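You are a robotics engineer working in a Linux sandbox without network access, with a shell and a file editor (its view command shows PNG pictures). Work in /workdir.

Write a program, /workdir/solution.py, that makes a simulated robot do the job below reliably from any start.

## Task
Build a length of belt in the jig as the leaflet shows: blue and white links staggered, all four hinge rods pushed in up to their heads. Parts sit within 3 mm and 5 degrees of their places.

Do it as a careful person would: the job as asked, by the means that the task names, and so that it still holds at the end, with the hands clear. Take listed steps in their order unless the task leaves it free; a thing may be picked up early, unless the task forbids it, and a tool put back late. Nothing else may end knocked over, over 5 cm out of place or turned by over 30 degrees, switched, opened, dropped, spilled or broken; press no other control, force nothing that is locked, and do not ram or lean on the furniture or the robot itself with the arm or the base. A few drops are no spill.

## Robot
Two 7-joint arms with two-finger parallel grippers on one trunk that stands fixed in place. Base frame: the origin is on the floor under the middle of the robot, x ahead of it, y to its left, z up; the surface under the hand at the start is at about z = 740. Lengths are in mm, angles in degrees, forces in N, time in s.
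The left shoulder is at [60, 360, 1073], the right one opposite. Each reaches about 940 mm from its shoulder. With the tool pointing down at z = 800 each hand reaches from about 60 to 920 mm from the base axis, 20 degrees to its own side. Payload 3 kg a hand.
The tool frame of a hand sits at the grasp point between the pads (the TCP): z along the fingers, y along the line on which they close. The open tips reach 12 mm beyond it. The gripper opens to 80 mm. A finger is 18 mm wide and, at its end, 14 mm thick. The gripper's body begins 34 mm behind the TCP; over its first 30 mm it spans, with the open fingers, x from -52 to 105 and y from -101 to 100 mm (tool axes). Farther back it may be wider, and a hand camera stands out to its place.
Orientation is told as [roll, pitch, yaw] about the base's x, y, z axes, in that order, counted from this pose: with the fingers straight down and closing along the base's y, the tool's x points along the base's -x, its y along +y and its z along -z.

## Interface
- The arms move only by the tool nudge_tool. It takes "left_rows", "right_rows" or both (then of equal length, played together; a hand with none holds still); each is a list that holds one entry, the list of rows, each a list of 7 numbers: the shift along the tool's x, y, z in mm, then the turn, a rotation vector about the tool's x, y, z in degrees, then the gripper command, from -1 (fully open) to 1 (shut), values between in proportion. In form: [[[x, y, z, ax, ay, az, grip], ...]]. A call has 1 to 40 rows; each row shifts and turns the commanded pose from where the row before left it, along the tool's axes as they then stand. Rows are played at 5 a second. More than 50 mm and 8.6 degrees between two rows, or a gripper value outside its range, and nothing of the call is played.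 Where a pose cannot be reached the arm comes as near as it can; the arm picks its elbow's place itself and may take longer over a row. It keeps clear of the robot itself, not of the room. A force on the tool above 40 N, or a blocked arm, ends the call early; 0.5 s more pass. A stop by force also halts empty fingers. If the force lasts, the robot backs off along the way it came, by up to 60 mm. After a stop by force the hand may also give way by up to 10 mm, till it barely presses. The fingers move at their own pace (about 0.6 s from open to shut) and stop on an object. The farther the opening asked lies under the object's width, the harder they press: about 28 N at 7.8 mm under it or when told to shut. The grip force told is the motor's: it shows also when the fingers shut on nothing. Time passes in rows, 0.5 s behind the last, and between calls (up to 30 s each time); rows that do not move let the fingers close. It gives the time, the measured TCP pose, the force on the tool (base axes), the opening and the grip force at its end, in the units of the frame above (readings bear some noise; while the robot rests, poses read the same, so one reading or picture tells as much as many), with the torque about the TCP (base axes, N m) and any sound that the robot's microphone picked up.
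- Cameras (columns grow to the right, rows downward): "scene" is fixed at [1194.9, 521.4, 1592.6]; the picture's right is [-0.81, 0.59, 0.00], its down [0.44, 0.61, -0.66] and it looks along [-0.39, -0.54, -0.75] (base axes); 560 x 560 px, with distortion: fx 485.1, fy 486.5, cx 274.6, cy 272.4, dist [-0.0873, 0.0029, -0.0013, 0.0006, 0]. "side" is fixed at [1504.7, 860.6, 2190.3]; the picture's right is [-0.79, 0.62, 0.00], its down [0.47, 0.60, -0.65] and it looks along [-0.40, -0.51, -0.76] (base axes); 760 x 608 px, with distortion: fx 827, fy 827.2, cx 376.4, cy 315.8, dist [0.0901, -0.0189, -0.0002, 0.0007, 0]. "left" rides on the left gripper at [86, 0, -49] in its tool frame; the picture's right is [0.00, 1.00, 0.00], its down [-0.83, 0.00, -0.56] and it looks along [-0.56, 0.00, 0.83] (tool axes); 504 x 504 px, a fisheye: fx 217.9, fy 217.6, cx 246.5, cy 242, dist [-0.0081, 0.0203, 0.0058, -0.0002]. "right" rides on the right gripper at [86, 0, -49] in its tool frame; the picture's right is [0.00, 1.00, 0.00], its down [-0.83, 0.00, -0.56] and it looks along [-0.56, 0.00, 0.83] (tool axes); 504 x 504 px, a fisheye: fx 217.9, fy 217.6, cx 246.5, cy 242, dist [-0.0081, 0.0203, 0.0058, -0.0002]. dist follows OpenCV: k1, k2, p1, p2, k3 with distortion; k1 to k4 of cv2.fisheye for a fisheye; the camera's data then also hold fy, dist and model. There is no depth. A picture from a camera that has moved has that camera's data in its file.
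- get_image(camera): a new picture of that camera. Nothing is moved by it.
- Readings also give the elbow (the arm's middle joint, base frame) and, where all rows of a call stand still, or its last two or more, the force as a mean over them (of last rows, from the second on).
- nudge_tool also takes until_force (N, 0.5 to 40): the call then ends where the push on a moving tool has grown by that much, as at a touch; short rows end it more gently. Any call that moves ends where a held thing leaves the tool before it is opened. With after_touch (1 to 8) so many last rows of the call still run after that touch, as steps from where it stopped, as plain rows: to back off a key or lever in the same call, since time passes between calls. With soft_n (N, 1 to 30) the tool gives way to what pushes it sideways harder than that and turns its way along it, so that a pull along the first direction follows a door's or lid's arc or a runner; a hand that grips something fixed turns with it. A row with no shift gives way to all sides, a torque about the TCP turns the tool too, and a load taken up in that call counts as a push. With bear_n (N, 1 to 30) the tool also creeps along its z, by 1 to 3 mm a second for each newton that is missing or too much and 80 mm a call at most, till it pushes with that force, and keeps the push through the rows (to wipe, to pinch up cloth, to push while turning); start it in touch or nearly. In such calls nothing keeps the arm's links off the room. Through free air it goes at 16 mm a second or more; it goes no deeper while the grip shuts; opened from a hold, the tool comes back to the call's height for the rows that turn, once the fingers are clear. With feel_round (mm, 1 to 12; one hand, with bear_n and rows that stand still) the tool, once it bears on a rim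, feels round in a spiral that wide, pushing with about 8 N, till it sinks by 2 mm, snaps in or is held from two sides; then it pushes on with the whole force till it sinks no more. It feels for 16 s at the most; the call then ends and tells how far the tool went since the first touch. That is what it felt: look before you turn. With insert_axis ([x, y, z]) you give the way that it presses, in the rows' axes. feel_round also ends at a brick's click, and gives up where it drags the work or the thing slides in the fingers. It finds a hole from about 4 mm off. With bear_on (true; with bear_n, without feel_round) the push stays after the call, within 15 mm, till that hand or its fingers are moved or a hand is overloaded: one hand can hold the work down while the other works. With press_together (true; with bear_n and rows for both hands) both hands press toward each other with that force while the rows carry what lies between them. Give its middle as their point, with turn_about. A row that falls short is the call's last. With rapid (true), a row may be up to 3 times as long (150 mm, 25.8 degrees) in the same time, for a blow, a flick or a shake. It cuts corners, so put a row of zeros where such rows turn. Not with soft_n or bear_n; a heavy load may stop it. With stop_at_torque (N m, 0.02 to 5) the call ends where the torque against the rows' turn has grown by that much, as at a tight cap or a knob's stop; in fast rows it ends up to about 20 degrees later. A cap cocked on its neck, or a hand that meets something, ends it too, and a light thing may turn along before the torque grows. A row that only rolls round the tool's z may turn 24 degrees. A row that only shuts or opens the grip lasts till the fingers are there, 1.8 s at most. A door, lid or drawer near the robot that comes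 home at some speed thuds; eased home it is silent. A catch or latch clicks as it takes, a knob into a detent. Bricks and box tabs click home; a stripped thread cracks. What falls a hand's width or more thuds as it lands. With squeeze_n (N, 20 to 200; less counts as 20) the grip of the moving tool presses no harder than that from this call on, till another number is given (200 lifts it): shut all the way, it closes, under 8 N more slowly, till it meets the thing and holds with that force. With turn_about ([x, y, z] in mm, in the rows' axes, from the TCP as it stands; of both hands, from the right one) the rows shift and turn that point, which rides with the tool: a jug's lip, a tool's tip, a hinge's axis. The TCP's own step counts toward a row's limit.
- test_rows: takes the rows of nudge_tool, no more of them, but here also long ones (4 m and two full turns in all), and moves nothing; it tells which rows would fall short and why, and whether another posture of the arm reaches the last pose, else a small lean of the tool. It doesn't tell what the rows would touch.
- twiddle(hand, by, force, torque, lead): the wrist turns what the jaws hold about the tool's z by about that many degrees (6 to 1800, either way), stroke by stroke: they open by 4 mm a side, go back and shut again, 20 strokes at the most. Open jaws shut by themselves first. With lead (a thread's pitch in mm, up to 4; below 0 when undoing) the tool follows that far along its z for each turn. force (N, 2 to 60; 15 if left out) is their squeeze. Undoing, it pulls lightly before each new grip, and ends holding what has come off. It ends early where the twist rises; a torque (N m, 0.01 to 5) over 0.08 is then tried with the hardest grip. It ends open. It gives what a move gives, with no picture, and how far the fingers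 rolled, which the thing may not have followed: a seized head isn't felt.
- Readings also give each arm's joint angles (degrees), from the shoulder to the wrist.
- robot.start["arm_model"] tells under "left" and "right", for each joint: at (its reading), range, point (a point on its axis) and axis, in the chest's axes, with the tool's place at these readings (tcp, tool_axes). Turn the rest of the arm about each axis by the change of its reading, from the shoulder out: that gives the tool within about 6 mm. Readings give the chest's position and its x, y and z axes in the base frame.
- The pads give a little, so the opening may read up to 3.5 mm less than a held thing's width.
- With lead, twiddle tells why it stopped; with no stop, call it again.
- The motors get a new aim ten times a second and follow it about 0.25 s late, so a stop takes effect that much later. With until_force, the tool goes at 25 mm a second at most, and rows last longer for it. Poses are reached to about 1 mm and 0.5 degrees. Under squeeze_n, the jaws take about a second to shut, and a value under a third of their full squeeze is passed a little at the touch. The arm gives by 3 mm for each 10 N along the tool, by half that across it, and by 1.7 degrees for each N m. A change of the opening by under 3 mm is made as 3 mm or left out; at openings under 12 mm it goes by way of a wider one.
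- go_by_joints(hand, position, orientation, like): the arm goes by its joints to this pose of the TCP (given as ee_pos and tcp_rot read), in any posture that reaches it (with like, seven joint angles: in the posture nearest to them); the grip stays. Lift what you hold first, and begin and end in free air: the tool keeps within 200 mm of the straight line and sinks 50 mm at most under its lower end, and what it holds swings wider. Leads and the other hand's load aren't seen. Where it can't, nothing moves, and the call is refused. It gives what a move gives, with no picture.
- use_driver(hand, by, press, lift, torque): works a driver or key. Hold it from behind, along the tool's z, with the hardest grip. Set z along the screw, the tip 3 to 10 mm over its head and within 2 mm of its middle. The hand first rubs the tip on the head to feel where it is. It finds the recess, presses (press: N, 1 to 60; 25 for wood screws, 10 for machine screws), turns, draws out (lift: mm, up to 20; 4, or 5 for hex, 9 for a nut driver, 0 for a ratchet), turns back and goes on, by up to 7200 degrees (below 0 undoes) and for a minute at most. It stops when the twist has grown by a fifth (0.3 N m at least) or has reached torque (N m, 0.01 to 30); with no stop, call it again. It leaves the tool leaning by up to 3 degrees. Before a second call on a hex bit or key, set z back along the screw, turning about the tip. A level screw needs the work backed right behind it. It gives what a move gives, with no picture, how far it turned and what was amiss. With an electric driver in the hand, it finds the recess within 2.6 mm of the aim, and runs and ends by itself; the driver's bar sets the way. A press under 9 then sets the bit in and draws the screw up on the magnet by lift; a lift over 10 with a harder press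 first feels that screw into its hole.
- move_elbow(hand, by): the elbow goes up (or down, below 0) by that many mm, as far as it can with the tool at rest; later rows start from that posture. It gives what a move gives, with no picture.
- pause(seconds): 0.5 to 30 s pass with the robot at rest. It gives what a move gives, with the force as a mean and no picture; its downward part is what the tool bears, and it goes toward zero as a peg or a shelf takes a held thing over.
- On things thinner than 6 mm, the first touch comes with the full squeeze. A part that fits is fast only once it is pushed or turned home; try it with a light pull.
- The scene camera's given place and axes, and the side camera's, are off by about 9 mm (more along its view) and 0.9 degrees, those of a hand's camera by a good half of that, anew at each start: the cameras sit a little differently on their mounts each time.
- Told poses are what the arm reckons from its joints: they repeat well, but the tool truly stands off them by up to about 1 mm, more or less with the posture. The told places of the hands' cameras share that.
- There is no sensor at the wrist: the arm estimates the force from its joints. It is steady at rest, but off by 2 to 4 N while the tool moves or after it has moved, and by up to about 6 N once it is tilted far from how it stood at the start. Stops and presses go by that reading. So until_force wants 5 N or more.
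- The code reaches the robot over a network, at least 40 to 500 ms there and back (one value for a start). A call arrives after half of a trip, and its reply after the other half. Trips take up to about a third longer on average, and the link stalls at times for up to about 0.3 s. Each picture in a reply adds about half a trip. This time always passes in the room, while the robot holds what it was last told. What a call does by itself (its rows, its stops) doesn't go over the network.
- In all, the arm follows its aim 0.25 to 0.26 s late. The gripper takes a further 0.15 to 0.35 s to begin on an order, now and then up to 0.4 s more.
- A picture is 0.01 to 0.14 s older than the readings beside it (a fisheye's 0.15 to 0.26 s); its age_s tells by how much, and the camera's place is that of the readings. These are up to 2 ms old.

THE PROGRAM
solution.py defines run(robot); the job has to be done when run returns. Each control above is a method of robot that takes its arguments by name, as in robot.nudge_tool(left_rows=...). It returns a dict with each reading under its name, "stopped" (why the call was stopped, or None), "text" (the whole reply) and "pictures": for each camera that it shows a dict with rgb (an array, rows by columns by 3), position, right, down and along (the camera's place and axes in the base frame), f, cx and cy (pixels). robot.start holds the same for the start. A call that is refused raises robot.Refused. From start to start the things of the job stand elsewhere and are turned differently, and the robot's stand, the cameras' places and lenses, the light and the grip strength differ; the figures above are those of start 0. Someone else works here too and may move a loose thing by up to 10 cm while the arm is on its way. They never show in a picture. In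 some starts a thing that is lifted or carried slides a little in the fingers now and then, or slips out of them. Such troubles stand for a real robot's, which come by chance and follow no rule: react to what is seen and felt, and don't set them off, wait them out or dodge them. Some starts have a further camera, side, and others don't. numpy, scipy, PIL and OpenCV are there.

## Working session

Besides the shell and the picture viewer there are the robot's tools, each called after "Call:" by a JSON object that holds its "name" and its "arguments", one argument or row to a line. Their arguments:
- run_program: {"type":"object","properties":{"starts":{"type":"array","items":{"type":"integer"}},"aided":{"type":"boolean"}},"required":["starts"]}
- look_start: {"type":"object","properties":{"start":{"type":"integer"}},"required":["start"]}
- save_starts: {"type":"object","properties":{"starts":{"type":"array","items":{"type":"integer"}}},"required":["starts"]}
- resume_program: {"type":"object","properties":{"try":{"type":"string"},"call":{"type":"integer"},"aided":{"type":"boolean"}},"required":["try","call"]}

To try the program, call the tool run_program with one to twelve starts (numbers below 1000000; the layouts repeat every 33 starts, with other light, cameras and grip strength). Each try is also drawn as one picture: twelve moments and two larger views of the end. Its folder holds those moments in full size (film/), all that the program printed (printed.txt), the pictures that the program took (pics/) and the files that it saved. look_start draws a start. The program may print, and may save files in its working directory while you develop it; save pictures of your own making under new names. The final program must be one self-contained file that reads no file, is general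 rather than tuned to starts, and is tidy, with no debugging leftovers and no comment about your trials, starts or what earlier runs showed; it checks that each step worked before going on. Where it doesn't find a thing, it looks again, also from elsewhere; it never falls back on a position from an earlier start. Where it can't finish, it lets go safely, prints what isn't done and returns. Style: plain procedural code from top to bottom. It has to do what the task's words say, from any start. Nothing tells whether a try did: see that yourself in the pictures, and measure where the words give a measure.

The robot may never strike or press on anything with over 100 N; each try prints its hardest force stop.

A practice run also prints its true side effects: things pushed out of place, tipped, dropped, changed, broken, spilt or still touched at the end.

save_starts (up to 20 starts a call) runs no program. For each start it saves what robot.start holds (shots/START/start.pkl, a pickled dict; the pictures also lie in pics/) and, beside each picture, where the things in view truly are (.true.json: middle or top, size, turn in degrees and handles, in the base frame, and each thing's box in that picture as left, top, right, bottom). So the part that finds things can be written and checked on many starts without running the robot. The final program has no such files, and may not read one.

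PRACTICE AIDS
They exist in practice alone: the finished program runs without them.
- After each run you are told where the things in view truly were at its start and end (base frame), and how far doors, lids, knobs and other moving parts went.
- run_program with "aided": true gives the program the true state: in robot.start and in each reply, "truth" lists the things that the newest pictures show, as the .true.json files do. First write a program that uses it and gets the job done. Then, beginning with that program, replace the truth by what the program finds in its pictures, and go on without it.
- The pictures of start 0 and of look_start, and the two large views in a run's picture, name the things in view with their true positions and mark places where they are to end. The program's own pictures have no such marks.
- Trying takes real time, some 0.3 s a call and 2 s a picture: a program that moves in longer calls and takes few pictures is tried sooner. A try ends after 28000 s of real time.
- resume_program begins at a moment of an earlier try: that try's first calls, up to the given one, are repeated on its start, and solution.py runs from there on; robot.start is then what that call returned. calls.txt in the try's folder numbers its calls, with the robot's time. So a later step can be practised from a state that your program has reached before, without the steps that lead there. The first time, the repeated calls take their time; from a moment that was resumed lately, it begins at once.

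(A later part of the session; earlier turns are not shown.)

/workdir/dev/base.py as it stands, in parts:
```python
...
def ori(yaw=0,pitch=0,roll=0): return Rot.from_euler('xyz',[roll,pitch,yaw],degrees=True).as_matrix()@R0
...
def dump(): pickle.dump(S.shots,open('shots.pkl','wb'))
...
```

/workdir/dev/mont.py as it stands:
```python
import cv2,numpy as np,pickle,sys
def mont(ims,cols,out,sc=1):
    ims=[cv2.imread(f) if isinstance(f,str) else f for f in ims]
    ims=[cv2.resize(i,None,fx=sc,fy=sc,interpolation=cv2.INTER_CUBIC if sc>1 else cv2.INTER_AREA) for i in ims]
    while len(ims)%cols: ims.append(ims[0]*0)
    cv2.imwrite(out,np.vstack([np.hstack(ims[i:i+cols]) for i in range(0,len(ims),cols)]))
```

```bash
cd /workdir; head -32 runs/005_start4/printed.txt | cut -c1-170; echo ...; grep -n -A42 "move left \[600  70 800\]" runs/005_start4/printed.txt | cut -c1-170
cd dev; python3 -c "
from mont import *
sh=pickle.load(open('../runs/005_start4/shots.pkl','rb'))
ims=[s['pic']['rgb'][::-1,::-1,::-1][90:330,130:380] for s in sh if s['tag'] in ('pre','held','rel')]
mont(ims,4,'../v/a.png',1.8)"
```

```text
move left [600 252 830] -> [600.4 252.3 830.1] err [0.4 0.3 0.1] [0.  0.1 0. ] None 1.6 []
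  still [600.1, 252.0, 830.2] [0.0, 0.0, 0.0] [0.8, -0.5, -0.3] 80.0 0.1 2.7
  still [600.1, 252.1, 830.1] [0.0, 0.0, 0.0] [0.9, -0.5, -0.4] 80.0 0.1 4.4
  step [0.2, 0, 0] (0, 0, 0) [0. 0. 0.] [600.1, 252.1, 830.1] [0.0, 0.0, 0.0] [0.8, -0.5, -0.3] None 5.2
  still [600.1, 252.1, 830.1] [0.0, 0.0, 0.0] [0.9, -0.5, -0.3] 80.0 0.1 6.1
  step [0.2, 0, 0] (0, 0, 0) [0. 0. 0.] [600.1, 252.1, 830.1] [0.0, 0.0, 0.0] [0.9, -0.6, -0.3] None 7.0
  still [600.1, 252.1, 830.1] [0.0, 0.0, 0.0] [0.9, -0.6, -0.4] 80.0 0.0 7.9
  step [0.2, 0, 0] (0, 0, 0) [0. 0. 0.] [600.1, 252.1, 830.1] [0.0, 0.0, 0.0] [0.9, -0.6, -0.3] None 8.8
  still [600.1, 252.0, 830.1] [0.0, 0.0, 0.0] [0.9, -0.5, -0.3] 80.0 0.2 9.6
  step [-0.2, 0, 0] (0, 0, 0) [0.  0.1 0. ] [600.1, 252.1, 830.1] [0.0, 0.0, 0.0] [0.9, -0.5, -0.4] None 10.4
  still [600.1, 252.1, 830.1] [0.0, 0.0, 0.0] [0.9, -0.6, -0.3] 80.0 0.0 11.3
  step [-0.2, 0, 0] (0, 0, 0) [0. 0. 0.] [600.1, 252.1, 830.1] [0.0, 0.0, 0.0] [0.9, -0.5, -0.3] None 12.2
  still [600.1, 252.1, 830.1] [0.0, 0.0, 0.0] [0.9, -0.5, -0.3] 80.0 0.0 13.1
  step [0, 0.3, 0] (0, 0, 0) [0. 0. 0.] [600.1, 252.1, 830.1] [0.0, 0.0, 0.0] [0.9, -0.6, -0.3] None 13.9
  still [600.1, 252.0, 830.1] [0.0, 0.0, 0.0] [0.9, -0.5, -0.3] 80.0 0.0 14.8
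  step [0, 0.3, 0] (0, 0, 0) [0.  0.1 0. ] [600.1, 252.1, 830.1] [0.0, 0.0, 0.0] [0.9, -0.6, -0.2] None 15.6
  still [600.1, 252.1, 830.1] [0.0, 0.0, 0.0] [0.9, -0.6, -0.3] 80.0 0.1 16.5
  step [0, -0.6, 0] (0, 0, 0) [ 0.  -0.1  0. ] [600.1, 252.0, 830.1] [0.0, 0.0, 0.0] [0.9, -0.5, -0.3] None 17.4
  still [600.1, 252.1, 830.1] [0.0, 0.0, 0.0] [0.9, -0.5, -0.2] 80.0 0.1 18.2
  step [0, 0, 0.3] (0, 0, 0) [0. 0. 0.] [600.1, 252.1, 830.1] [0.0, 0.0, 0.0] [0.9, -0.5, -0.3] None 19.1
  still [600.1, 252.1, 830.1] [0.0, 0.0, 0.0] [0.9, -0.5, -0.3] 80.0 0.1 20.0
  step [0, 0, -0.3] (0, 0, 0) [0. 0. 0.] [600.1, 252.1, 830.1] [0.0, 0.0, 0.0] [0.9, -0.5, -0.3] None 20.9
  still [600.1, 252.1, 830.1] [0.0, 0.0, 0.0] [0.9, -0.5, -0.3] 80.0 0.0 21.7
  step [1, 0, 0] (0, 0, 0) [1.1 0.3 0.2] [601.2, 252.4, 830.3] [0.0, 0.0, 0.0] [1.3, -1.4, 0.0] None 22.6
  still [601.1, 252.4, 830.2] [0.0, 0.0, 0.0] [1.3, -1.5, 0.0] 80.0 0.0 23.4
  step [0, 1, 0] (0, 0, 0) [0. 0. 0.] [601.1, 252.4, 830.2] [0.0, 0.0, 0.0] [1.3, -1.5, 0.0] None 24.3
  still [601.1, 252.4, 830.2] [0.0, 0.0, 0.0] [1.3, -1.4, 0.0] 80.0 0.0 25.1
  step [0, 0, 1] (0, 0, 0) [0.1 0.2 1.1] [601.2, 252.6, 831.3] [0.0, 0.0, 0.0] [1.9, -1.4, -0.1] None 26.0
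  still [601.1, 252.6, 831.2] [0.0, 0.0, 0.0] [1.9, -1.4, -0.2] 80.0 0.1 26.9
  step [0, 0, 0] (0, 0, 0.2) [0. 0. 0.] [601.1, 252.6, 831.2] [0.0, 0.0, 0.0] [1.9, -1.3, -0.1] None 27.8
  step [0, 0, 0] (0, 0, 0.2) [0.1 0.1 0. ] [601.2, 252.7, 831.2] [0.0, 0.0, -0.5] [1.7, -0.9, -1.1] None 28.6
  step [0, 0, 0] (0, 0, -0.4) [-0.1 -0.1  0. ] [601.1, 252.6, 831.2] [0.0, 0.0, 0.0] [1.5, -0.4, -1.3] None 29.5
...
100:move left [600  70 800] -> [600.7  70.3 799.6] err [ 0.7  0.3 -0.4] [ 0.3  0.3 -0.1] None 126.5 []
101-  still [599.9, 70.2, 799.9] [0.3, 0.3, -0.2] [0.8, 2.9, -0.8] 0.0 17.2 127.5
102-  step [0, 0, -40] (0, 0, 0) [  0.1  -0.3 -17.3] [600.0, 69.9, 782.6] [0.3, 0.3, -0.2] [1.5, 0.2, 1.5] stopped in row 11 (left hand): the force on the tool changed by
103-  still [600.1, 69.8, 782.6] [0.3, 0.3, -0.2] [1.3, 0.2, 1.5] 0.0 17.6 131.6
104-  step [0, 0, 1] (0, 0, 0) [-0.3  0.3  0.7] [599.8, 70.1, 783.3] [0.3, 0.2, -0.2] [0.7, 0.7, 1.2] None 132.4
105-  still [599.8, 70.1, 783.2] [0.3, 0.3, -0.2] [0.7, 0.8, 1.2] 0.0 17.2 133.7
106-  step [0, 0, 1] (0, 0, 0) [0.2 0.  1.4] [600.0, 70.1, 784.6] [0.3, 0.2, -0.2] [1.4, 0.7, 0.7] None 134.6
107-  still [600.0, 70.1, 784.5] [0.3, 0.3, -0.2] [1.4, 0.7, 0.7] 0.0 17.0 135.8
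108-  step [0, 0, 1] (0, 0, 0) [ 0.  -0.1  1. ] [600.0, 70.0, 785.5] [0.3, 0.2, -0.2] [2.2, -0.2, 0.2] None 136.7
109-  still [600.0, 70.0, 785.4] [0.3, 0.3, -0.2] [2.1, -0.2, 0.3] 0.0 16.5 137.9
110-move left [600  70 830] -> [599.3  70.4 829.8] err [-0.7  0.4 -0.2] [0. 0. 0.] None 139.0 []
111-move left [600 330 830] -> [600.4 330.3 829.9] err [ 0.4  0.3 -0.1] [-0.1 -0.1 -0.1] None 141.1 []
112-move left [600 330 775] -> [600.  329.5 774.8] err [ 0.  -0.5 -0.2] [ 0.1  0.1 -0. ] None 142.3 []
113-  step [0, 0, -40] (0, 0, 0) [  0.8   0.2 -22.4] [600.8, 329.7, 752.4] [0.3, 0.3, -0.2] [2.3, -0.8, 1.7] stopped in row 13 (left hand): the force on the tool changed 
114-  still [600.8, 329.7, 752.4] [0.3, 0.3, -0.2] [2.2, -0.7, 1.9] 0.0 16.7 146.9
115-  step [0, 0, 1] (0, 0, 0) [-0.2  0.1  1.1] [600.6, 329.8, 753.5] [0.3, 0.2, -0.2] [2.6, -0.2, 0.7] None 147.7
116-  still [600.5, 329.8, 753.4] [0.3, 0.3, -0.2] [2.6, -0.3, 0.8] 0.0 17.3 149.0
117-  step [0, 0, 1] (0, 0, 0) [ 0.3 -0.2  1.2] [600.8, 329.6, 754.6] [0.3, 0.2, -0.2] [2.0, -0.3, 0.4] None 149.8
118-  still [600.7, 329.6, 754.5] [0.3, 0.3, -0.2] [2.0, -0.2, 0.4] 0.0 17.4 151.1
119-  step [0, 0, 1] (0, 0, 0) [0.1 0.2 0.9] [600.8, 329.8, 755.4] [0.3, 0.3, -0.2] [1.4, 0.6, -0.4] None 152.0
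120-  still [600.8, 329.8, 755.4] [0.3, 0.3, -0.2] [1.4, 0.6, -0.3] 0.0 17.4 153.3
121-move left [600 330 830] -> [599.1 330.3 830.1] err [-0.9  0.3  0.1] [-0.  -0.1  0. ] None 154.5 []
122-move left [599 252 830] -> [599.  252.  829.6] err [ 0.   0.  -0.4] [-0.09 -0.18  0.3 ] None 156.8 []
123-move left [599 252 768] -> [600.  251.9 767.8] err [ 1.  -0.1 -0.2] [ 0.  -0.  -0.2] None 157.9 []
124-  still [599.8, 252.3, 768.0] [-0.2, 0.0, 63.1] [1.4, 0.0, 0.1] 30.0 0.0 159.0
125-  still [599.8, 252.2, 768.0] [-0.2, 0.0, 63.1] [1.4, 0.1, 0.2] 5.3 22.3 160.9
126-move left [599 252 800] -> [598.5 252.3 799.5] err [-0.5  0.3 -0.5] [0.05 0.09 0.  ] None 162.0 []
127-  still [598.5, 252.0, 800.2] [-0.2, 0.0, 63.1] [1.0, -0.6, -0.1] 5.4 22.7 163.0
128-move left [599.  252.  768.5] -> [599.1 251.5 769.2] err [ 0.1 -0.5  0.7] [-0.05 -0.09  0.  ] None 164.2 []
129-  still [598.6, 251.9, 768.5] [-0.2, 0.0, 63.1] [2.1, 1.1, 0.6] 16.4 0.1 165.7
130-move left [599 252 830] -> [599.2 251.8 829.3] err [ 0.2 -0.2 -0.7] [0.  0.  0.1] None 167.0 []
131-move left [707 258 830] -> [707.3 257.6 830.3] err [ 0.3 -0.4  0.3] [ 0.03  0.31 -0.2 ] None 168.2 []
132-move left [707 258 768] -> [706.6 258.3 768.1] err [-0.4  0.3  0.1] [ 0.01 -0.22  0.  ] None 169.3 []
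133-  still [706.4, 258.4, 768.1] [0.1, 0.0, 65.8] [1.0, -1.6, 0.5] 30.4 0.0 170.3
134-  still [706.4, 258.4, 768.0] [0.1, 0.0, 65.8] [0.9, -1.6, 0.6] 5.6 21.3 172.4
135-move left [707 258 800] -> [707.5 257.8 800. ] err [ 0.5 -0.2  0. ] [-0.05  0.13 -0.  ] None 173.5 []
136-  still [707.5, 257.7, 800.3] [0.1, 0.0, 65.8] [0.9, -0.4, -0.3] 0.0 15.3 174.1
137-move left [707.  258.  768.5] -> [707.7 257.6 780. ] err [ 0.7 -0.4 11.5] [0.08 0.18 0.  ] stopped in row 1 (left hand): the force on the tool passed its limit at 75 
138-  still [707.8, 257.5, 779.9] [0.4, 0.0, 65.8] [1.1, 0.4, 4.5] 15.9 0.2 177.1
139-move left [707 258 830] -> [707.  258.2 828.6] err [ 0.   0.2 -1.4] [-0.04 -0.09  0.  ] None 178.4 []
140-move left [ 550  300 1000] -> [549.2 299.8 999.9] err [-0.8 -0.2 -0.1] [ 0.1 -0.3 -0.2] None 180.9 []
141-move right [ 560 -280  850] -> [ 559.4 -279.9  850.3] err [-0.6  0.1  0.3] [ 0.   0.  -0.1] None 182.5 []
142-  still [559.5, -280.1, 850.5] [-0.1, 0.1, -10.1] [0.1, 1.4, 0.3] 80.0 0.1 183.6
```

View /workdir/v/a.png

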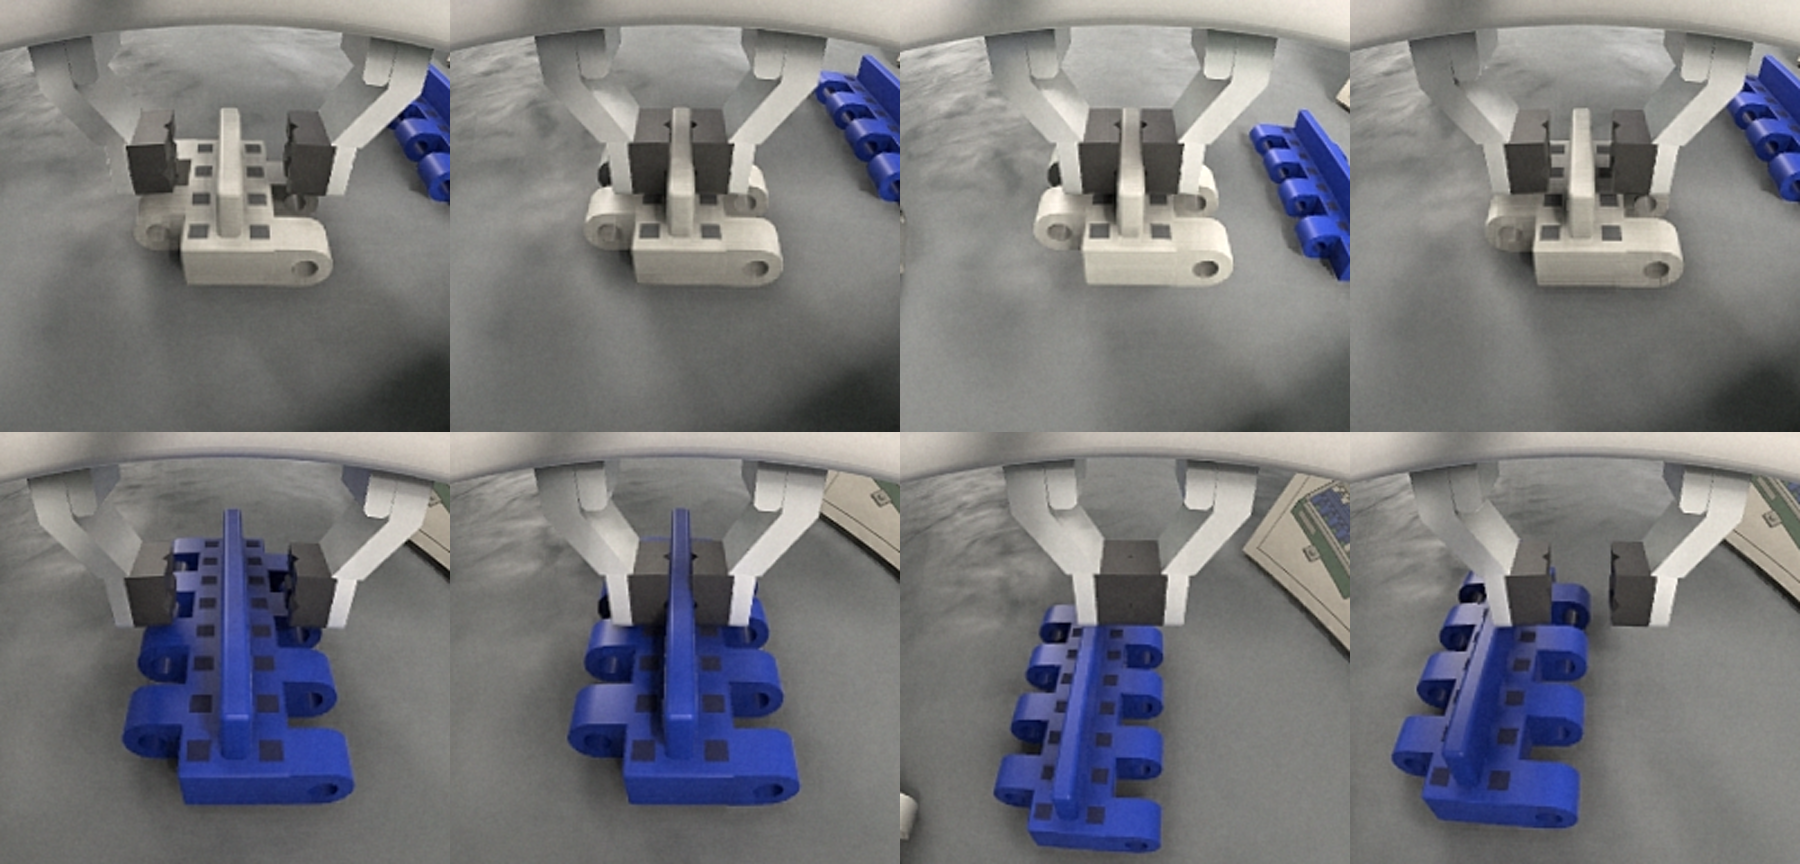

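```bash
cd /workdir/dev; cat > geo.py <<'E'
import numpy as np, cv2, pickle
from scipy.spatial.transform import Rotation as Rot
from scipy.optimize import least_squares
from base import ori
def T(t=(0,0,0),r=(0,0,0)):
    M=np.eye(4); M[:3,:3]=Rot.from_rotvec(r,degrees=True).as_matrix(); M[:3,3]=t; return M
def T6(v): return T(v[:3],v[3:6])
def app(M,P): return P@M[:3,:3].T+M[:3,3]
inv=np.linalg.inv
def camT(p):
    C=np.array([p['right'],p['down'],p['along']]).T; U,_,V=np.linalg.svd(C)
    M=np.eye(4); M[:3,:3]=U@V; M[:3,3]=p['position']; return M
def toolT(l,h):
    r=l[h+'_tcp_rot']; M=np.eye(4); M[:3,:3]=ori(r[2],r[1],r[0]); M[:3,3]=l[h+'_ee_pos']; return M
MOUNT=np.eye(4); a=np.arctan2(0.5617,0.8273); MOUNT[:3,:3]=np.array([[0,1,0],[-np.cos(a),0,-np.sin(a)],[-np.sin(a),0,np.cos(a)]]).T; MOUNT[:3,3]=[86,0,-49]
def proj(p,Q):
    r=np.hypot(Q[...,0],Q[...,1])+1e-9; th=np.arctan2(r,Q[...,2]); k=p['dist']; t2=th*th
    d=th*(1+t2*(k[0]+t2*(k[1]+t2*(k[2]+t2*k[3]))))/r
    return np.stack([p['f']*d*Q[...,0]+p['cx'],p['fy']*d*Q[...,1]+p['cy']],-1)
def ray(p,uv):
    uv=np.array(uv,float); x=(uv[...,0]-p['cx'])/p['f']; y=(uv[...,1]-p['cy'])/p['fy']; d=np.hypot(x,y)+1e-9; th=d.copy(); k=p['dist']
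    for _ in range(12):
        t2=th*th; th=d/(1+t2*(k[0]+t2*(k[1]+t2*(k[2]+t2*k[3]))))
    return np.stack([np.sin(th)*x/d,np.sin(th)*y/d,np.cos(th)],-1)
def rect(p,C,M,xs,ys,res,z=0):
    X,Y=np.meshgrid(np.arange(xs[0],xs[1],res),np.arange(ys[1],ys[0],-res))
    uv=proj(p,app(inv(C)@M,np.stack([X,Y,X*0+z],-1))).astype(np.float32)
    return cv2.remap(p['rgb'],uv[...,0],uv[...,1],cv2.INTER_CUBIC)
E
cat > /tmp/t.py <<'E'
import sys; sys.path.insert(0,'/workdir/dev')
from geo import *; from mont import mont
sh=pickle.load(open('../runs/005_start4/shots.pkl','rb'))
ims=[]
for i,s in enumerate(sh[:20]):
    M=T((599,252,754),(0,0,63)) if s['tag']=='short' else T((707,258,754),(0,0,-114))
    ims.append(rect(s['pic'],camT(s['pic']),M,(-65,65),(-40,40),0.35)[...,::-1])
mont(ims,5,'../v/a.png')
E
python3 /tmp/t.py
```

```text
(no output)
```

View /workdir/v/a.png

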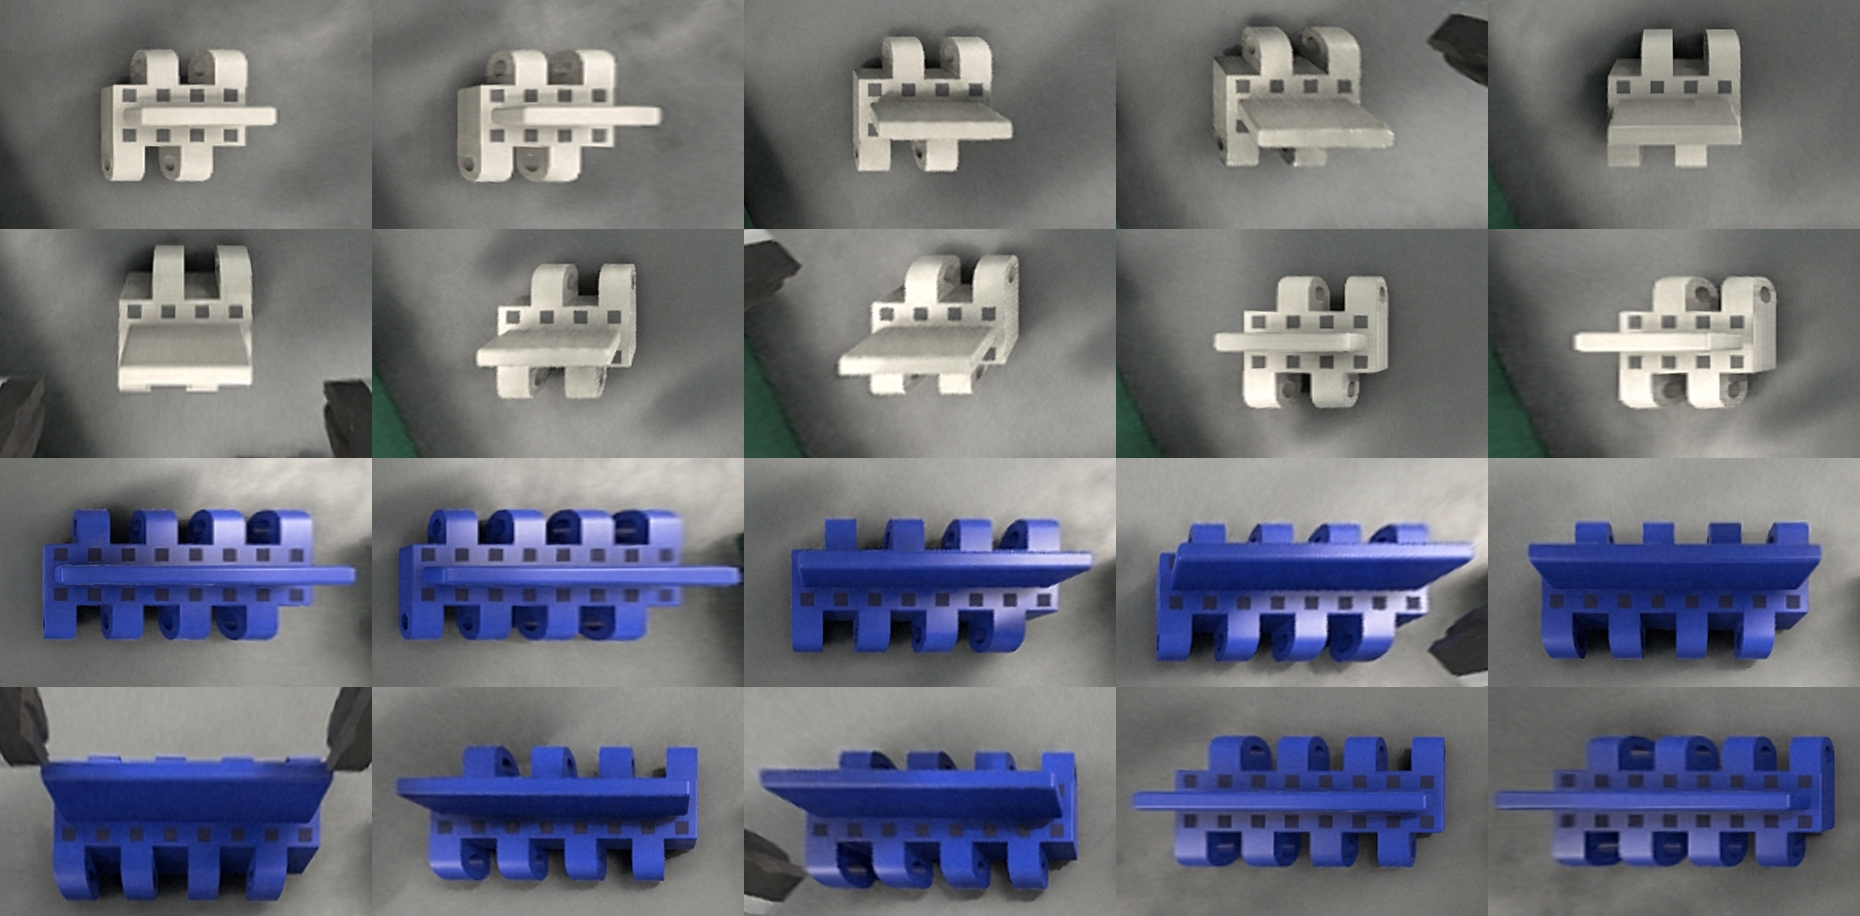

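```bash
cd /workdir/dev; cat > fit.py <<'E'
from geo import *
from scipy.spatial import ConvexHull
def box(x0,x1,y0,y1,z0,z1): return np.array([[x,y,z] for x in(x0,x1) for y in(y0,y1) for z in(z0,z1)],float)
def hull_planes(v):
    e=ConvexHull(v).equations; _,i=np.unique(np.round(e,3)+0.0,axis=0,return_index=True); e=e[i]
    return e[np.arange(24)%len(e)]
def inside(planes,P,m=0):
    return ((np.einsum('spk,nk->nsp',planes[...,:3],P)+planes[...,3]).max(2)<m).any(1)
class Model:
    """edges are stored as vertex-index pairs so that shape parameters can be varied"""
    def __init__(s,fn,par,step=3):
        s.fn=fn; solids,marks=fn(par); s.planes=np.array([hull_planes(v) for v in solids])
        E=[];off=0
        for v in solids:
            H=ConvexHull(v)
            for f,tri in enumerate(H.simplices):
                for k,g in enumerate(H.neighbors[f]):
                    n1,n2=H.equations[f,:3],H.equations[g,:3]
                    if g>f and n1@n2<0.9999:
                        a,b=np.delete(tri,k); L=np.linalg.norm(v[a]-v[b]); n=max(1,round(L/step))
                        for t in (np.arange(n)+.5)/n: E.append([off+a,off+b,t,*n1,*n2,n1@n2<0.8,0])
            off+=len(v)
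        ns=len(E)
        for a,b,nrm,pol in marks:
            n=max(2 if pol else 1,round(np.linalg.norm(np.subtract(a,b))/step))
            for t in (np.arange(n)+.5)/n: E.append([off,off+1,t,*nrm,*nrm,1,pol])
            off+=2
        s.E=np.array(E,float); P,_=s.pts(par); n1,n2=s.E[:,3:6],s.E[:,6:9]
        u1=n2-n1*(n1*n2).sum(1)[:,None]; u2=n1-n2*(n1*n2).sum(1)[:,None]
        u1/=np.linalg.norm(u1,axis=1)[:,None]+1e-9; u2/=np.linalg.norm(u2,axis=1)[:,None]+1e-9
        bad=inside(s.planes,P+.3*n2+.3*-u2,-.01)|inside(s.planes,P+.3*n1-.3*u1,-.01); bad[ns:]=False
        s.E=s.E[~bad]; s.P,s.T=s.pts(par); s.n1,s.n2,s.sharp,s.pol=s.E[:,3:6],s.E[:,6:9],s.E[:,9]>0,s.E[:,10]
    def pts(s,par):
        solids,marks=s.fn(par); V=np.vstack(solids+[np.array([m[0],m[1]],float) for m in marks])
        A,B=V[s.E[:,0].astype(int)],V[s.E[:,1].astype(int)]
        return A+(B-A)*s.E[:,2:3],(B-A)/np.linalg.norm(B-A,axis=1)[:,None]
def blocked(planes,P,eye,grow=0):
    a=np.einsum('spk,nk->nsp',planes[...,:3],P)+planes[...,3]-grow; b=planes[...,:3]@eye+planes[...,3]-grow
    d=b-a; t=-a/np.where(abs(d)<1e-9,1e-9,d)
    t0=np.where(d<0,t,0).max(2); t1=np.where(d>=0,t,1).min(2)
    return (np.minimum(t1,1)>np.maximum(t0,0)).any(1)
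def visible(m,eye):
    v=eye-m.P; v/=np.linalg.norm(v,axis=1)[:,None]; a,b=(v*m.n1).sum(1),(v*m.n2).sum(1)
    ok=np.where(m.sharp,np.maximum(a,b)>.05,a*b<0)
    i=np.flatnonzero(ok); return i[~blocked(m.planes,m.P[i],eye,-.15)]
def hand_planes(op):
    o=op/2
    S=[box(-34,34,-102,102,-100,-32)]
    for s in(-1,1):
        S+=[box(-11,11,s*(o-3),s*(o+16),-12,13),np.vstack([box(-11,11,s*(o+4),s*(o+17),-9,-7),box(-13,13,s*(o+8),s*(o+30),-36,-22)])]
    return np.array([hull_planes(v) for v in S])
def measure(p,img,CM,P,Tg,pol,reach):
    Q=app(CM,P); uv=proj(p,Q); t=proj(p,Q+.1*Tg@CM[:3,:3].T)-uv; ln=np.linalg.norm(t,axis=1); t/=ln[:,None]; n=np.stack([t[:,1],-t[:,0]],1)
    s=np.arange(-reach-1,reach+1.01,.5)
    prof=0
    for w in(-1,0,1):
        g=(uv[:,None]+s[:,None]*n[:,None]+w*t[:,None]).astype(np.float32)
        prof=prof+cv2.remap(img,g[...,0],g[...,1],cv2.INTER_CUBIC)/3
    d=prof[:,2:]-prof[:,:-2]; s=s[1:-1]
    g=np.linalg.norm(d,axis=2); g*=(pol[:,None]*d.sum(2)>=0)
    peak=(g[:,1:-1]>=g[:,:-2])&(g[:,1:-1]>g[:,2:])
    sc=peak*np.minimum(g[:,1:-1],40+.2*g[:,1:-1])*np.exp(-.5*(s[1:-1]/(.6*reach))**2); k=sc.argmax(1)+1; i=np.arange(len(k))
    a,b,c=g[i,k-1],g[i,k],g[i,k+1]; off=s[k]+.5*np.clip(.5*(a-c)/np.minimum(a-2*b+c,-1e-6),-1,1)
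    w=np.clip((b-4)/16,0,1)*(sc.max(1)>0)*(np.hypot(uv[:,0]-p['cx'],uv[:,1]-p['cy'])<238)*np.clip(ln*np.linalg.norm(Q,axis=1)/21.8*2,0,1)
    return uv+off[:,None]*n,n,w
def link_fn(cells):
    def fn(q):
        hl=cells*12.5-q['end']; b=q['body']; H=q['H']; solids=[box(-hl,hl,-b,b,0,H),np.vstack([box(-hl+q['ribend'],hl-q['ribend'],-q['rib'],q['rib'],H,q['top'])])]; marks=[]
        ang=np.radians(np.linspace(-90,90,10))
        for s in(-1,1):
            for k in range(cells):
                xc=cells*12.5-q['kx']-25*k; 
                prof=[(b,0),(b,H)]+[(q['hinge']+q['r']*np.cos(a),H/2+H/2*np.sin(a)) for a in ang]
                solids.append(np.array([[s*x,s*y,z] for x in(xc-q['kw']/2,xc+q['kw']/2) for y,z in prof]))
            for k in range(2*cells):
                x=(k-cells+.5)*q['sp']; y=s*q['sy']; hx,hy=q['sa'],q['sb']
                c=[(x-hx,y-hy,H),(x+hx,y-hy,H),(x+hx,y+hy,H),(x-hx,y+hy,H)]
                marks+=[(c[i],c[(i+1)%4],(0,0,1),-1) for i in range(4)]
        return solids,marks
    return fn
LQ=dict(end=.5,body=11.4,H=14,ribend=2,rib=3,top=28,kx=6.25,hinge=19,r=7,kw=11.5,sp=12.5,sy=7.3,sa=2.4,sb=2.4)
def overlay(p,CM,m,idx,sc=3,col=(255,0,0),img=None,meas=None):
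    if img is None: img=cv2.resize(p['rgb'],None,fx=sc,fy=sc,interpolation=cv2.INTER_CUBIC)
    uv=(proj(p,app(CM,m.P[idx]))+.5)*sc-.5
    for u in uv: cv2.circle(img,(int(round(u[0]*16)),int(round(u[1]*16))),16,col,-1,cv2.LINE_AA,4)
    return img,uv
E
cat > /tmp/t.py <<'E'
import sys; sys.path.insert(0,'/workdir/dev')
from fit import *; from mont import mont
sh=pickle.load(open('../runs/005_start4/shots.pkl','rb'))[:20]
names=list(LQ); q=dict(LQ)
obj={'short':np.array([599,252,63.]),'long':np.array([707,258,-114.])}
def OM(v): return T((v[0],v[1],740),(0,0,v[2]))
# rough calibration from hand-read square-pattern centres in the rectified views
cal=np.zeros(6)
cen=[(181,115),(560,116),(924,107),(1297,107),(1675,107),None,None,None,(1309,342),(1686,342),(179,575),(546,576),None,None,None,None,None,None,(1298,801),(1670,801)]
def r0(c):
    out=[]
    for i,s in enumerate(sh):
        if cen[i] is None: continue
        M=OM(obj[s['tag']]); x=-65+(cen[i][0]%372)*.35; y=40-(cen[i][1]%229)*.35
        hl=(18.75 if s['tag']=='short' else 43.75)
        for sg in(-1,1):
            uv=proj(s['pic'],app(inv(camT(s['pic']))@M,np.array([x+sg*hl*.945,y,14])))
            out+=list(proj(s['pic'],app(inv(camT(s['pic'])@T6(c))@M,np.array([sg*hl,0,14])))-uv)
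    return np.r_[out,c[3:]*3]
cal=least_squares(r0,cal).x; print(cal)
for s in sh: s['img']=s['pic']['rgb'].astype(np.float32)
usetool=len(sys.argv)>1
def base(s): return toolT(s['last'],s['hand'])@MOUNT if usetool else camT(s['pic'])
dv=np.zeros((len(sh),6))
for it,reach in enumerate((5,4,3,3,2,2,2,2,2)):
    ms={'short':Model(link_fn(2),q,2),'long':Model(link_fn(4),q,2)}
    obs=[]
    for j,s in enumerate(sh):
        m=ms[s['tag']]; C=base(s)@T6(cal)@T6(dv[j]); M=OM(obj[s['tag']]); CM=inv(C)@M
        i=visible(m,inv(CM)[:3,3]); TM=inv(toolT(s['last'],s['hand']))
        i=i[~blocked(hand_planes(80),app(TM@M,m.P[i]),(TM@C)[:3,3])]
        obs.append((i,*measure(s['pic'],s['img'],CM,m.P[i],m.T[i],m.pol[i],reach)))
    free=names if it>=3 else []
    free=[k for k in free if k not in('sp','H')]
    def res(x,parts=False):
        qq=dict(q); qq.update(zip(free,x[12:12+len(free)])); P={k:m.pts(qq)[0] for k,m in ms.items()}; out=[]
        d=x[12+len(free):].reshape(-1,6)
        for j,(s,(i,uv,n,w)) in enumerate(zip(sh,obs)):
            M=OM(x[6:9] if s['tag']=='short' else x[9:12])
            out.append(w*((proj(s['pic'],app(inv(base(s)@T6(x[:6])@T6(d[j]))@M,P[s['tag']][i]))-uv)*n).sum(1))
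        if parts: return out
        return np.concatenate(out+[(d*[1,1,1,5,5,5]).ravel()*1])
    x=np.r_[cal,obj['short'],obj['long'],[q[k] for k in free],dv.ravel()]
    for _ in range(3):
        r=res(x); J=np.array([(res(x+1e-4*e)-r)/1e-4 for e in np.eye(len(x))]).T if _==0 else J
        W=1/(1+(r/(reach*.2))**2); W[-dv.size:]=1; x=x-np.linalg.solve(J.T@(J*W[:,None])+1e-6*np.eye(len(x)),J.T@(W*r))
    cal=x[:6]; obj={'short':x[6:9],'long':x[9:12]}; q.update(zip(free,x[12:12+len(free)])); dv=x[12+len(free):].reshape(-1,6)
    print(it,np.round(cal,2),np.median(abs(r[r!=0])))
print({k:round(float(v),2) for k,v in q.items()},obj); print(np.round(dv,2)); print(dv.std(0))
pickle.dump((cal,q),open('/tmp/cal4.pkl','wb'))
ims=[]
for j in (0,2,4,10,12,14):
    s=sh[j]; m=ms[s['tag']]; im,uv=overlay(s['pic'],inv(base(s)@T6(cal)@T6(dv[j]))@OM(obj[s['tag']]),m,obs[j][0],sc=2.6)
    c=uv.mean(0).astype(int); ims.append(im[c[1]-300:c[1]+300,c[0]-300:c[0]+300][::-1,::-1,::-1])
mont(ims,3,'../v/a.png')
E
time python3 /tmp/t.py tool | tail -24; time python3 /tmp/t.py
```

```text
7 [ 0.19  2.12 -3.53  0.09  0.11 -0.34] 0.17688792283858956
8 [ 0.18  2.12 -3.53  0.09  0.11 -0.34] 0.17800924482600403
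{'end': 0.5, 'body': 11.32, 'H': 14.0, 'ribend': 3.32, 'rib': 2.73, 'top': 27.39, 'kx': 6.26, 'hinge': 19.08, 'r': 6.8, 'kw': 11.62, 'sp': 12.5, 'sy': 7.4, 'sa': 2.53, 'sb': 2.41} {'short': array([599.50533448, 252.63980361,  63.39781235]), 'long': array([ 707.30980225,  258.27196192, -113.84703606])}
[[-0.01  0.12  0.11 -0.02 -0.03 -0.03]
 [ 0.28 -0.09  0.03 -0.01 -0.03 -0.01]
 [ 0.03 -0.13  0.15 -0.04  0.01 -0.04]
 [-0.01  0.17  0.21  0.03  0.01  0.04]
 [-0.09  0.19  0.11  0.05  0.01 -0.03]
 [-0.08  0.09 -0.09  0.07  0.01 -0.01]
 [ 0.07 -0.2   0.09  0.03 -0.    0.02]
 [-0.16  0.1   0.14  0.02  0.01  0.06]
 [-0.06  0.04  0.07 -0.    0.11  0.05]
 [-0.01 -0.07  0.01 -0.    0.05  0.04]
 [ 0.04 -0.36 -0.03 -0.09  0.03 -0.13]
 [ 0.13  0.07 -0.28  0.03  0.06 -0.05]
 [-0.01  0.09 -0.05  0.02  0.04  0.1 ]
 [-0.05  0.01 -0.1  -0.01  0.08  0.08]
 [-0.09  0.15 -0.23  0.05 -0.01  0.09]
 [ 0.09 -0.05 -0.03 -0.02  0.01  0.1 ]
 [-0.07 -0.1   0.02 -0.08 -0.1  -0.08]
 [-0.24 -0.02  0.01 -0.09 -0.02 -0.04]
 [ 0.21 -0.09  0.11  0.01 -0.16 -0.13]
 [ 0.03  0.08 -0.25  0.06 -0.09 -0.05]]
[0.11717979 0.13484369 0.13158747 0.04574157 0.06131348 0.06846857]
[ 0.4024791   2.10354464 -5.59050509  0.55913385 -0.07506366  0.02483747]
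0 [ 0.26  2.73 -4.6   0.29  0.05 -0.08] 0.3654386593249477
1 [ 0.38  2.79 -4.35  0.32  0.02 -0.12] 0.25165915103856473
2 [ 0.41  2.79 -4.32  0.33 -0.   -0.12] 0.23141333574422296
3 [ 0.42  2.45 -4.03  0.14 -0.   -0.14] 0.18835116783302225
4 [ 0.43  2.42 -4.02  0.14 -0.   -0.13] 0.17611549511849983
5 [ 0.43  2.42 -4.01  0.14 -0.01 -0.13] 0.17573775076591092
6 [ 0.42  2.41 -4.01  0.13 -0.   -0.15] 0.1759570351471732
7 [ 0.42  2.4  -4.    0.13 -0.   -0.14] 0.1768309080583386
8 [ 0.43  2.4  -4.    0.13 -0.   -0.14] 0.17881001659474058
{'end': 0.5, 'body': 11.33, 'H': 14.0, 'ribend': 3.39, 'rib': 2.73, 'top': 27.39, 'kx': 6.26, 'hinge': 19.07, 'r': 6.81, 'kw': 11.61, 'sp': 12.5, 'sy': 7.4, 'sa': 2.53, 'sb': 2.41} {'short': array([599.00074254, 252.38727454,  63.19316019]), 'long': array([ 706.867214  ,  258.1751445 , -114.03274973])}
[[ 0.13 -0.08  0.23 -0.01 -0.03 -0.03]
 [ 0.19 -0.18  0.12  0.01 -0.05 -0.02]
 [-0.03 -0.16  0.02 -0.04 -0.   -0.03]
 [-0.07  0.19  0.25  0.03 -0.    0.05]
 [-0.14  0.13  0.07  0.05  0.02 -0.03]
 [ 0.09  0.11  0.15  0.07  0.03 -0.01]
 [ 0.    0.1   0.09  0.02 -0.03  0.03]
 [ 0.08 -0.04  0.15  0.03  0.03  0.04]
 [-0.2  -0.13  0.04  0.02  0.12  0.04]
 [-0.17 -0.11  0.15  0.01  0.04  0.05]
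 [ 0.1  -0.19 -0.28 -0.08  0.02 -0.09]
 [ 0.02 -0.13 -0.28  0.04  0.07 -0.02]
 [-0.04  0.16 -0.04  0.02  0.08  0.07]
 [-0.03  0.01  0.05 -0.02  0.07  0.12]
 [-0.02  0.35 -0.05  0.02 -0.    0.06]
 [-0.    0.02 -0.21 -0.03  0.01  0.08]
 [-0.04 -0.1  -0.02 -0.08 -0.11 -0.06]
 [-0.2  -0.08 -0.12 -0.09 -0.03 -0.05]
 [ 0.24 -0.13 -0.22  0.   -0.16 -0.16]
 [ 0.09  0.26 -0.11  0.01 -0.08 -0.04]]
[0.11944723 0.15372123 0.15756661 0.04274994 0.06465861 0.06487621]
real	0m6.826s
user	0m7.372s
sys	0m0.341s

real	0m4.928s
user	0m6.011s
sys	0m0.149s
```

View /workdir/v/a.png

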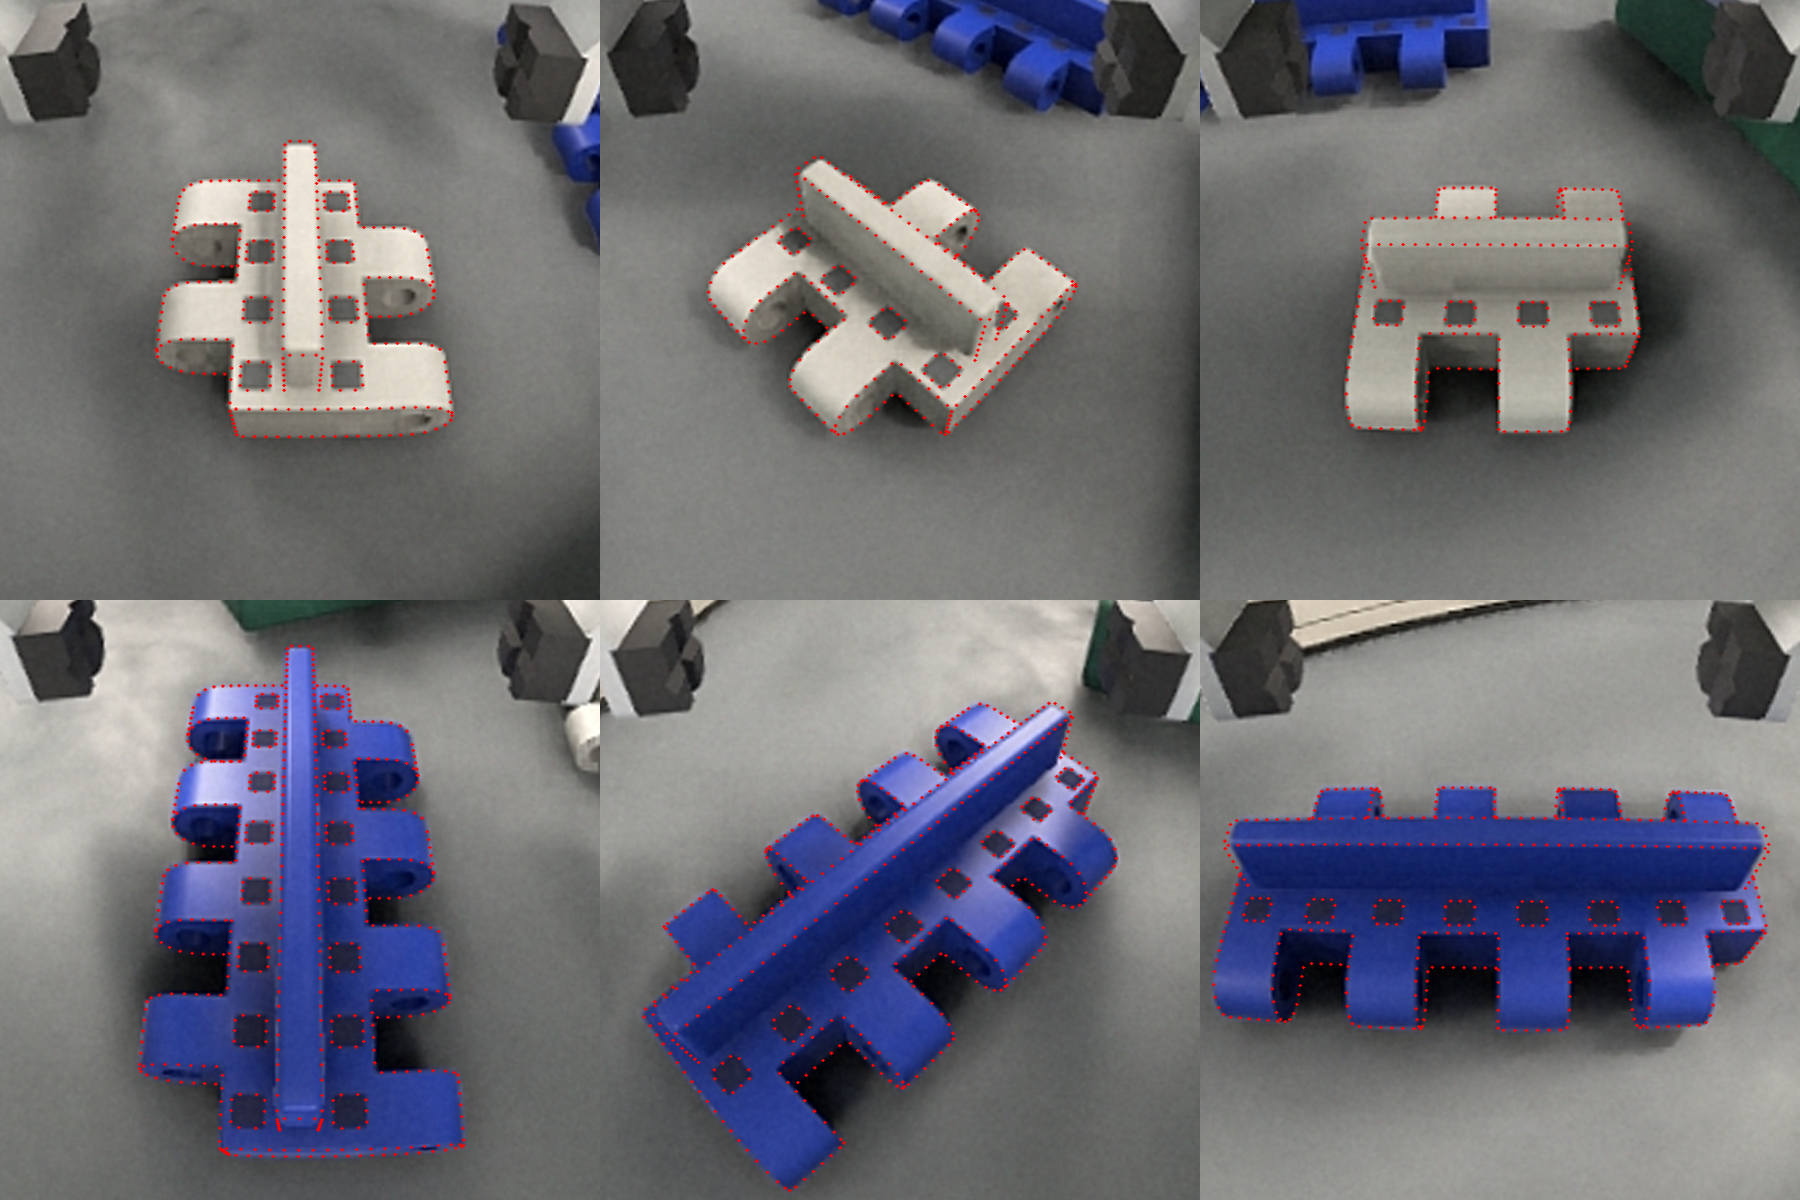

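```bash
cd /workdir/dev; cat > /tmp/t.py <<'E'
import sys; sys.path.insert(0,'/workdir/dev')
from fit import *; from mont import mont
sh=[s for s in pickle.load(open('../runs/005_start4/shots.pkl','rb')) if s['tag']=='jig']
cal,q=pickle.load(open('/tmp/cal4.pkl','rb'))
M=T((600,80,770),(0,0,-90))
ims=[rect(sh[i]['pic'],camT(sh[i]['pic'])@T6(cal),M,(-120,120),(-120,120),0.4)[...,::-1] for i in (0,5,9)]
for im in ims:
    for k in range(0,600,50): cv2.line(im,(k,0),(k,8),(0,0,255));cv2.line(im,(0,k),(8,k),(0,0,255))
mont(ims,3,'../v/a.png')
f=lambda i:sh[i]['pic']['rgb'][::-1,::-1,::-1]
mont([f(1)[130:330,20:500],f(10)[130:330,20:500],f(11)[290:490,20:500],f(7)[270:470,20:500]],2,'../v/b.png',2)
E
python3 /tmp/t.py
```

```text
Traceback (most recent call last):
  File "/tmp/t.py", line 8, in <module>
    for k in range(0,600,50): cv2.line(im,(k,0),(k,8),(0,0,255));cv2.line(im,(0,k),(8,k),(0,0,255))
                              ~~~~~~~~^^^^^^^^^^^^^^^^^^^^^^^^^^
cv2.error: OpenCV(4.12.0) :-1: error: (-5:Bad argument) in function 'line'
> Overload resolution failed:
>  - Layout of the output array img is incompatible with cv::Mat
>  - Expected Ptr<cv::UMat> for argument 'img'
```

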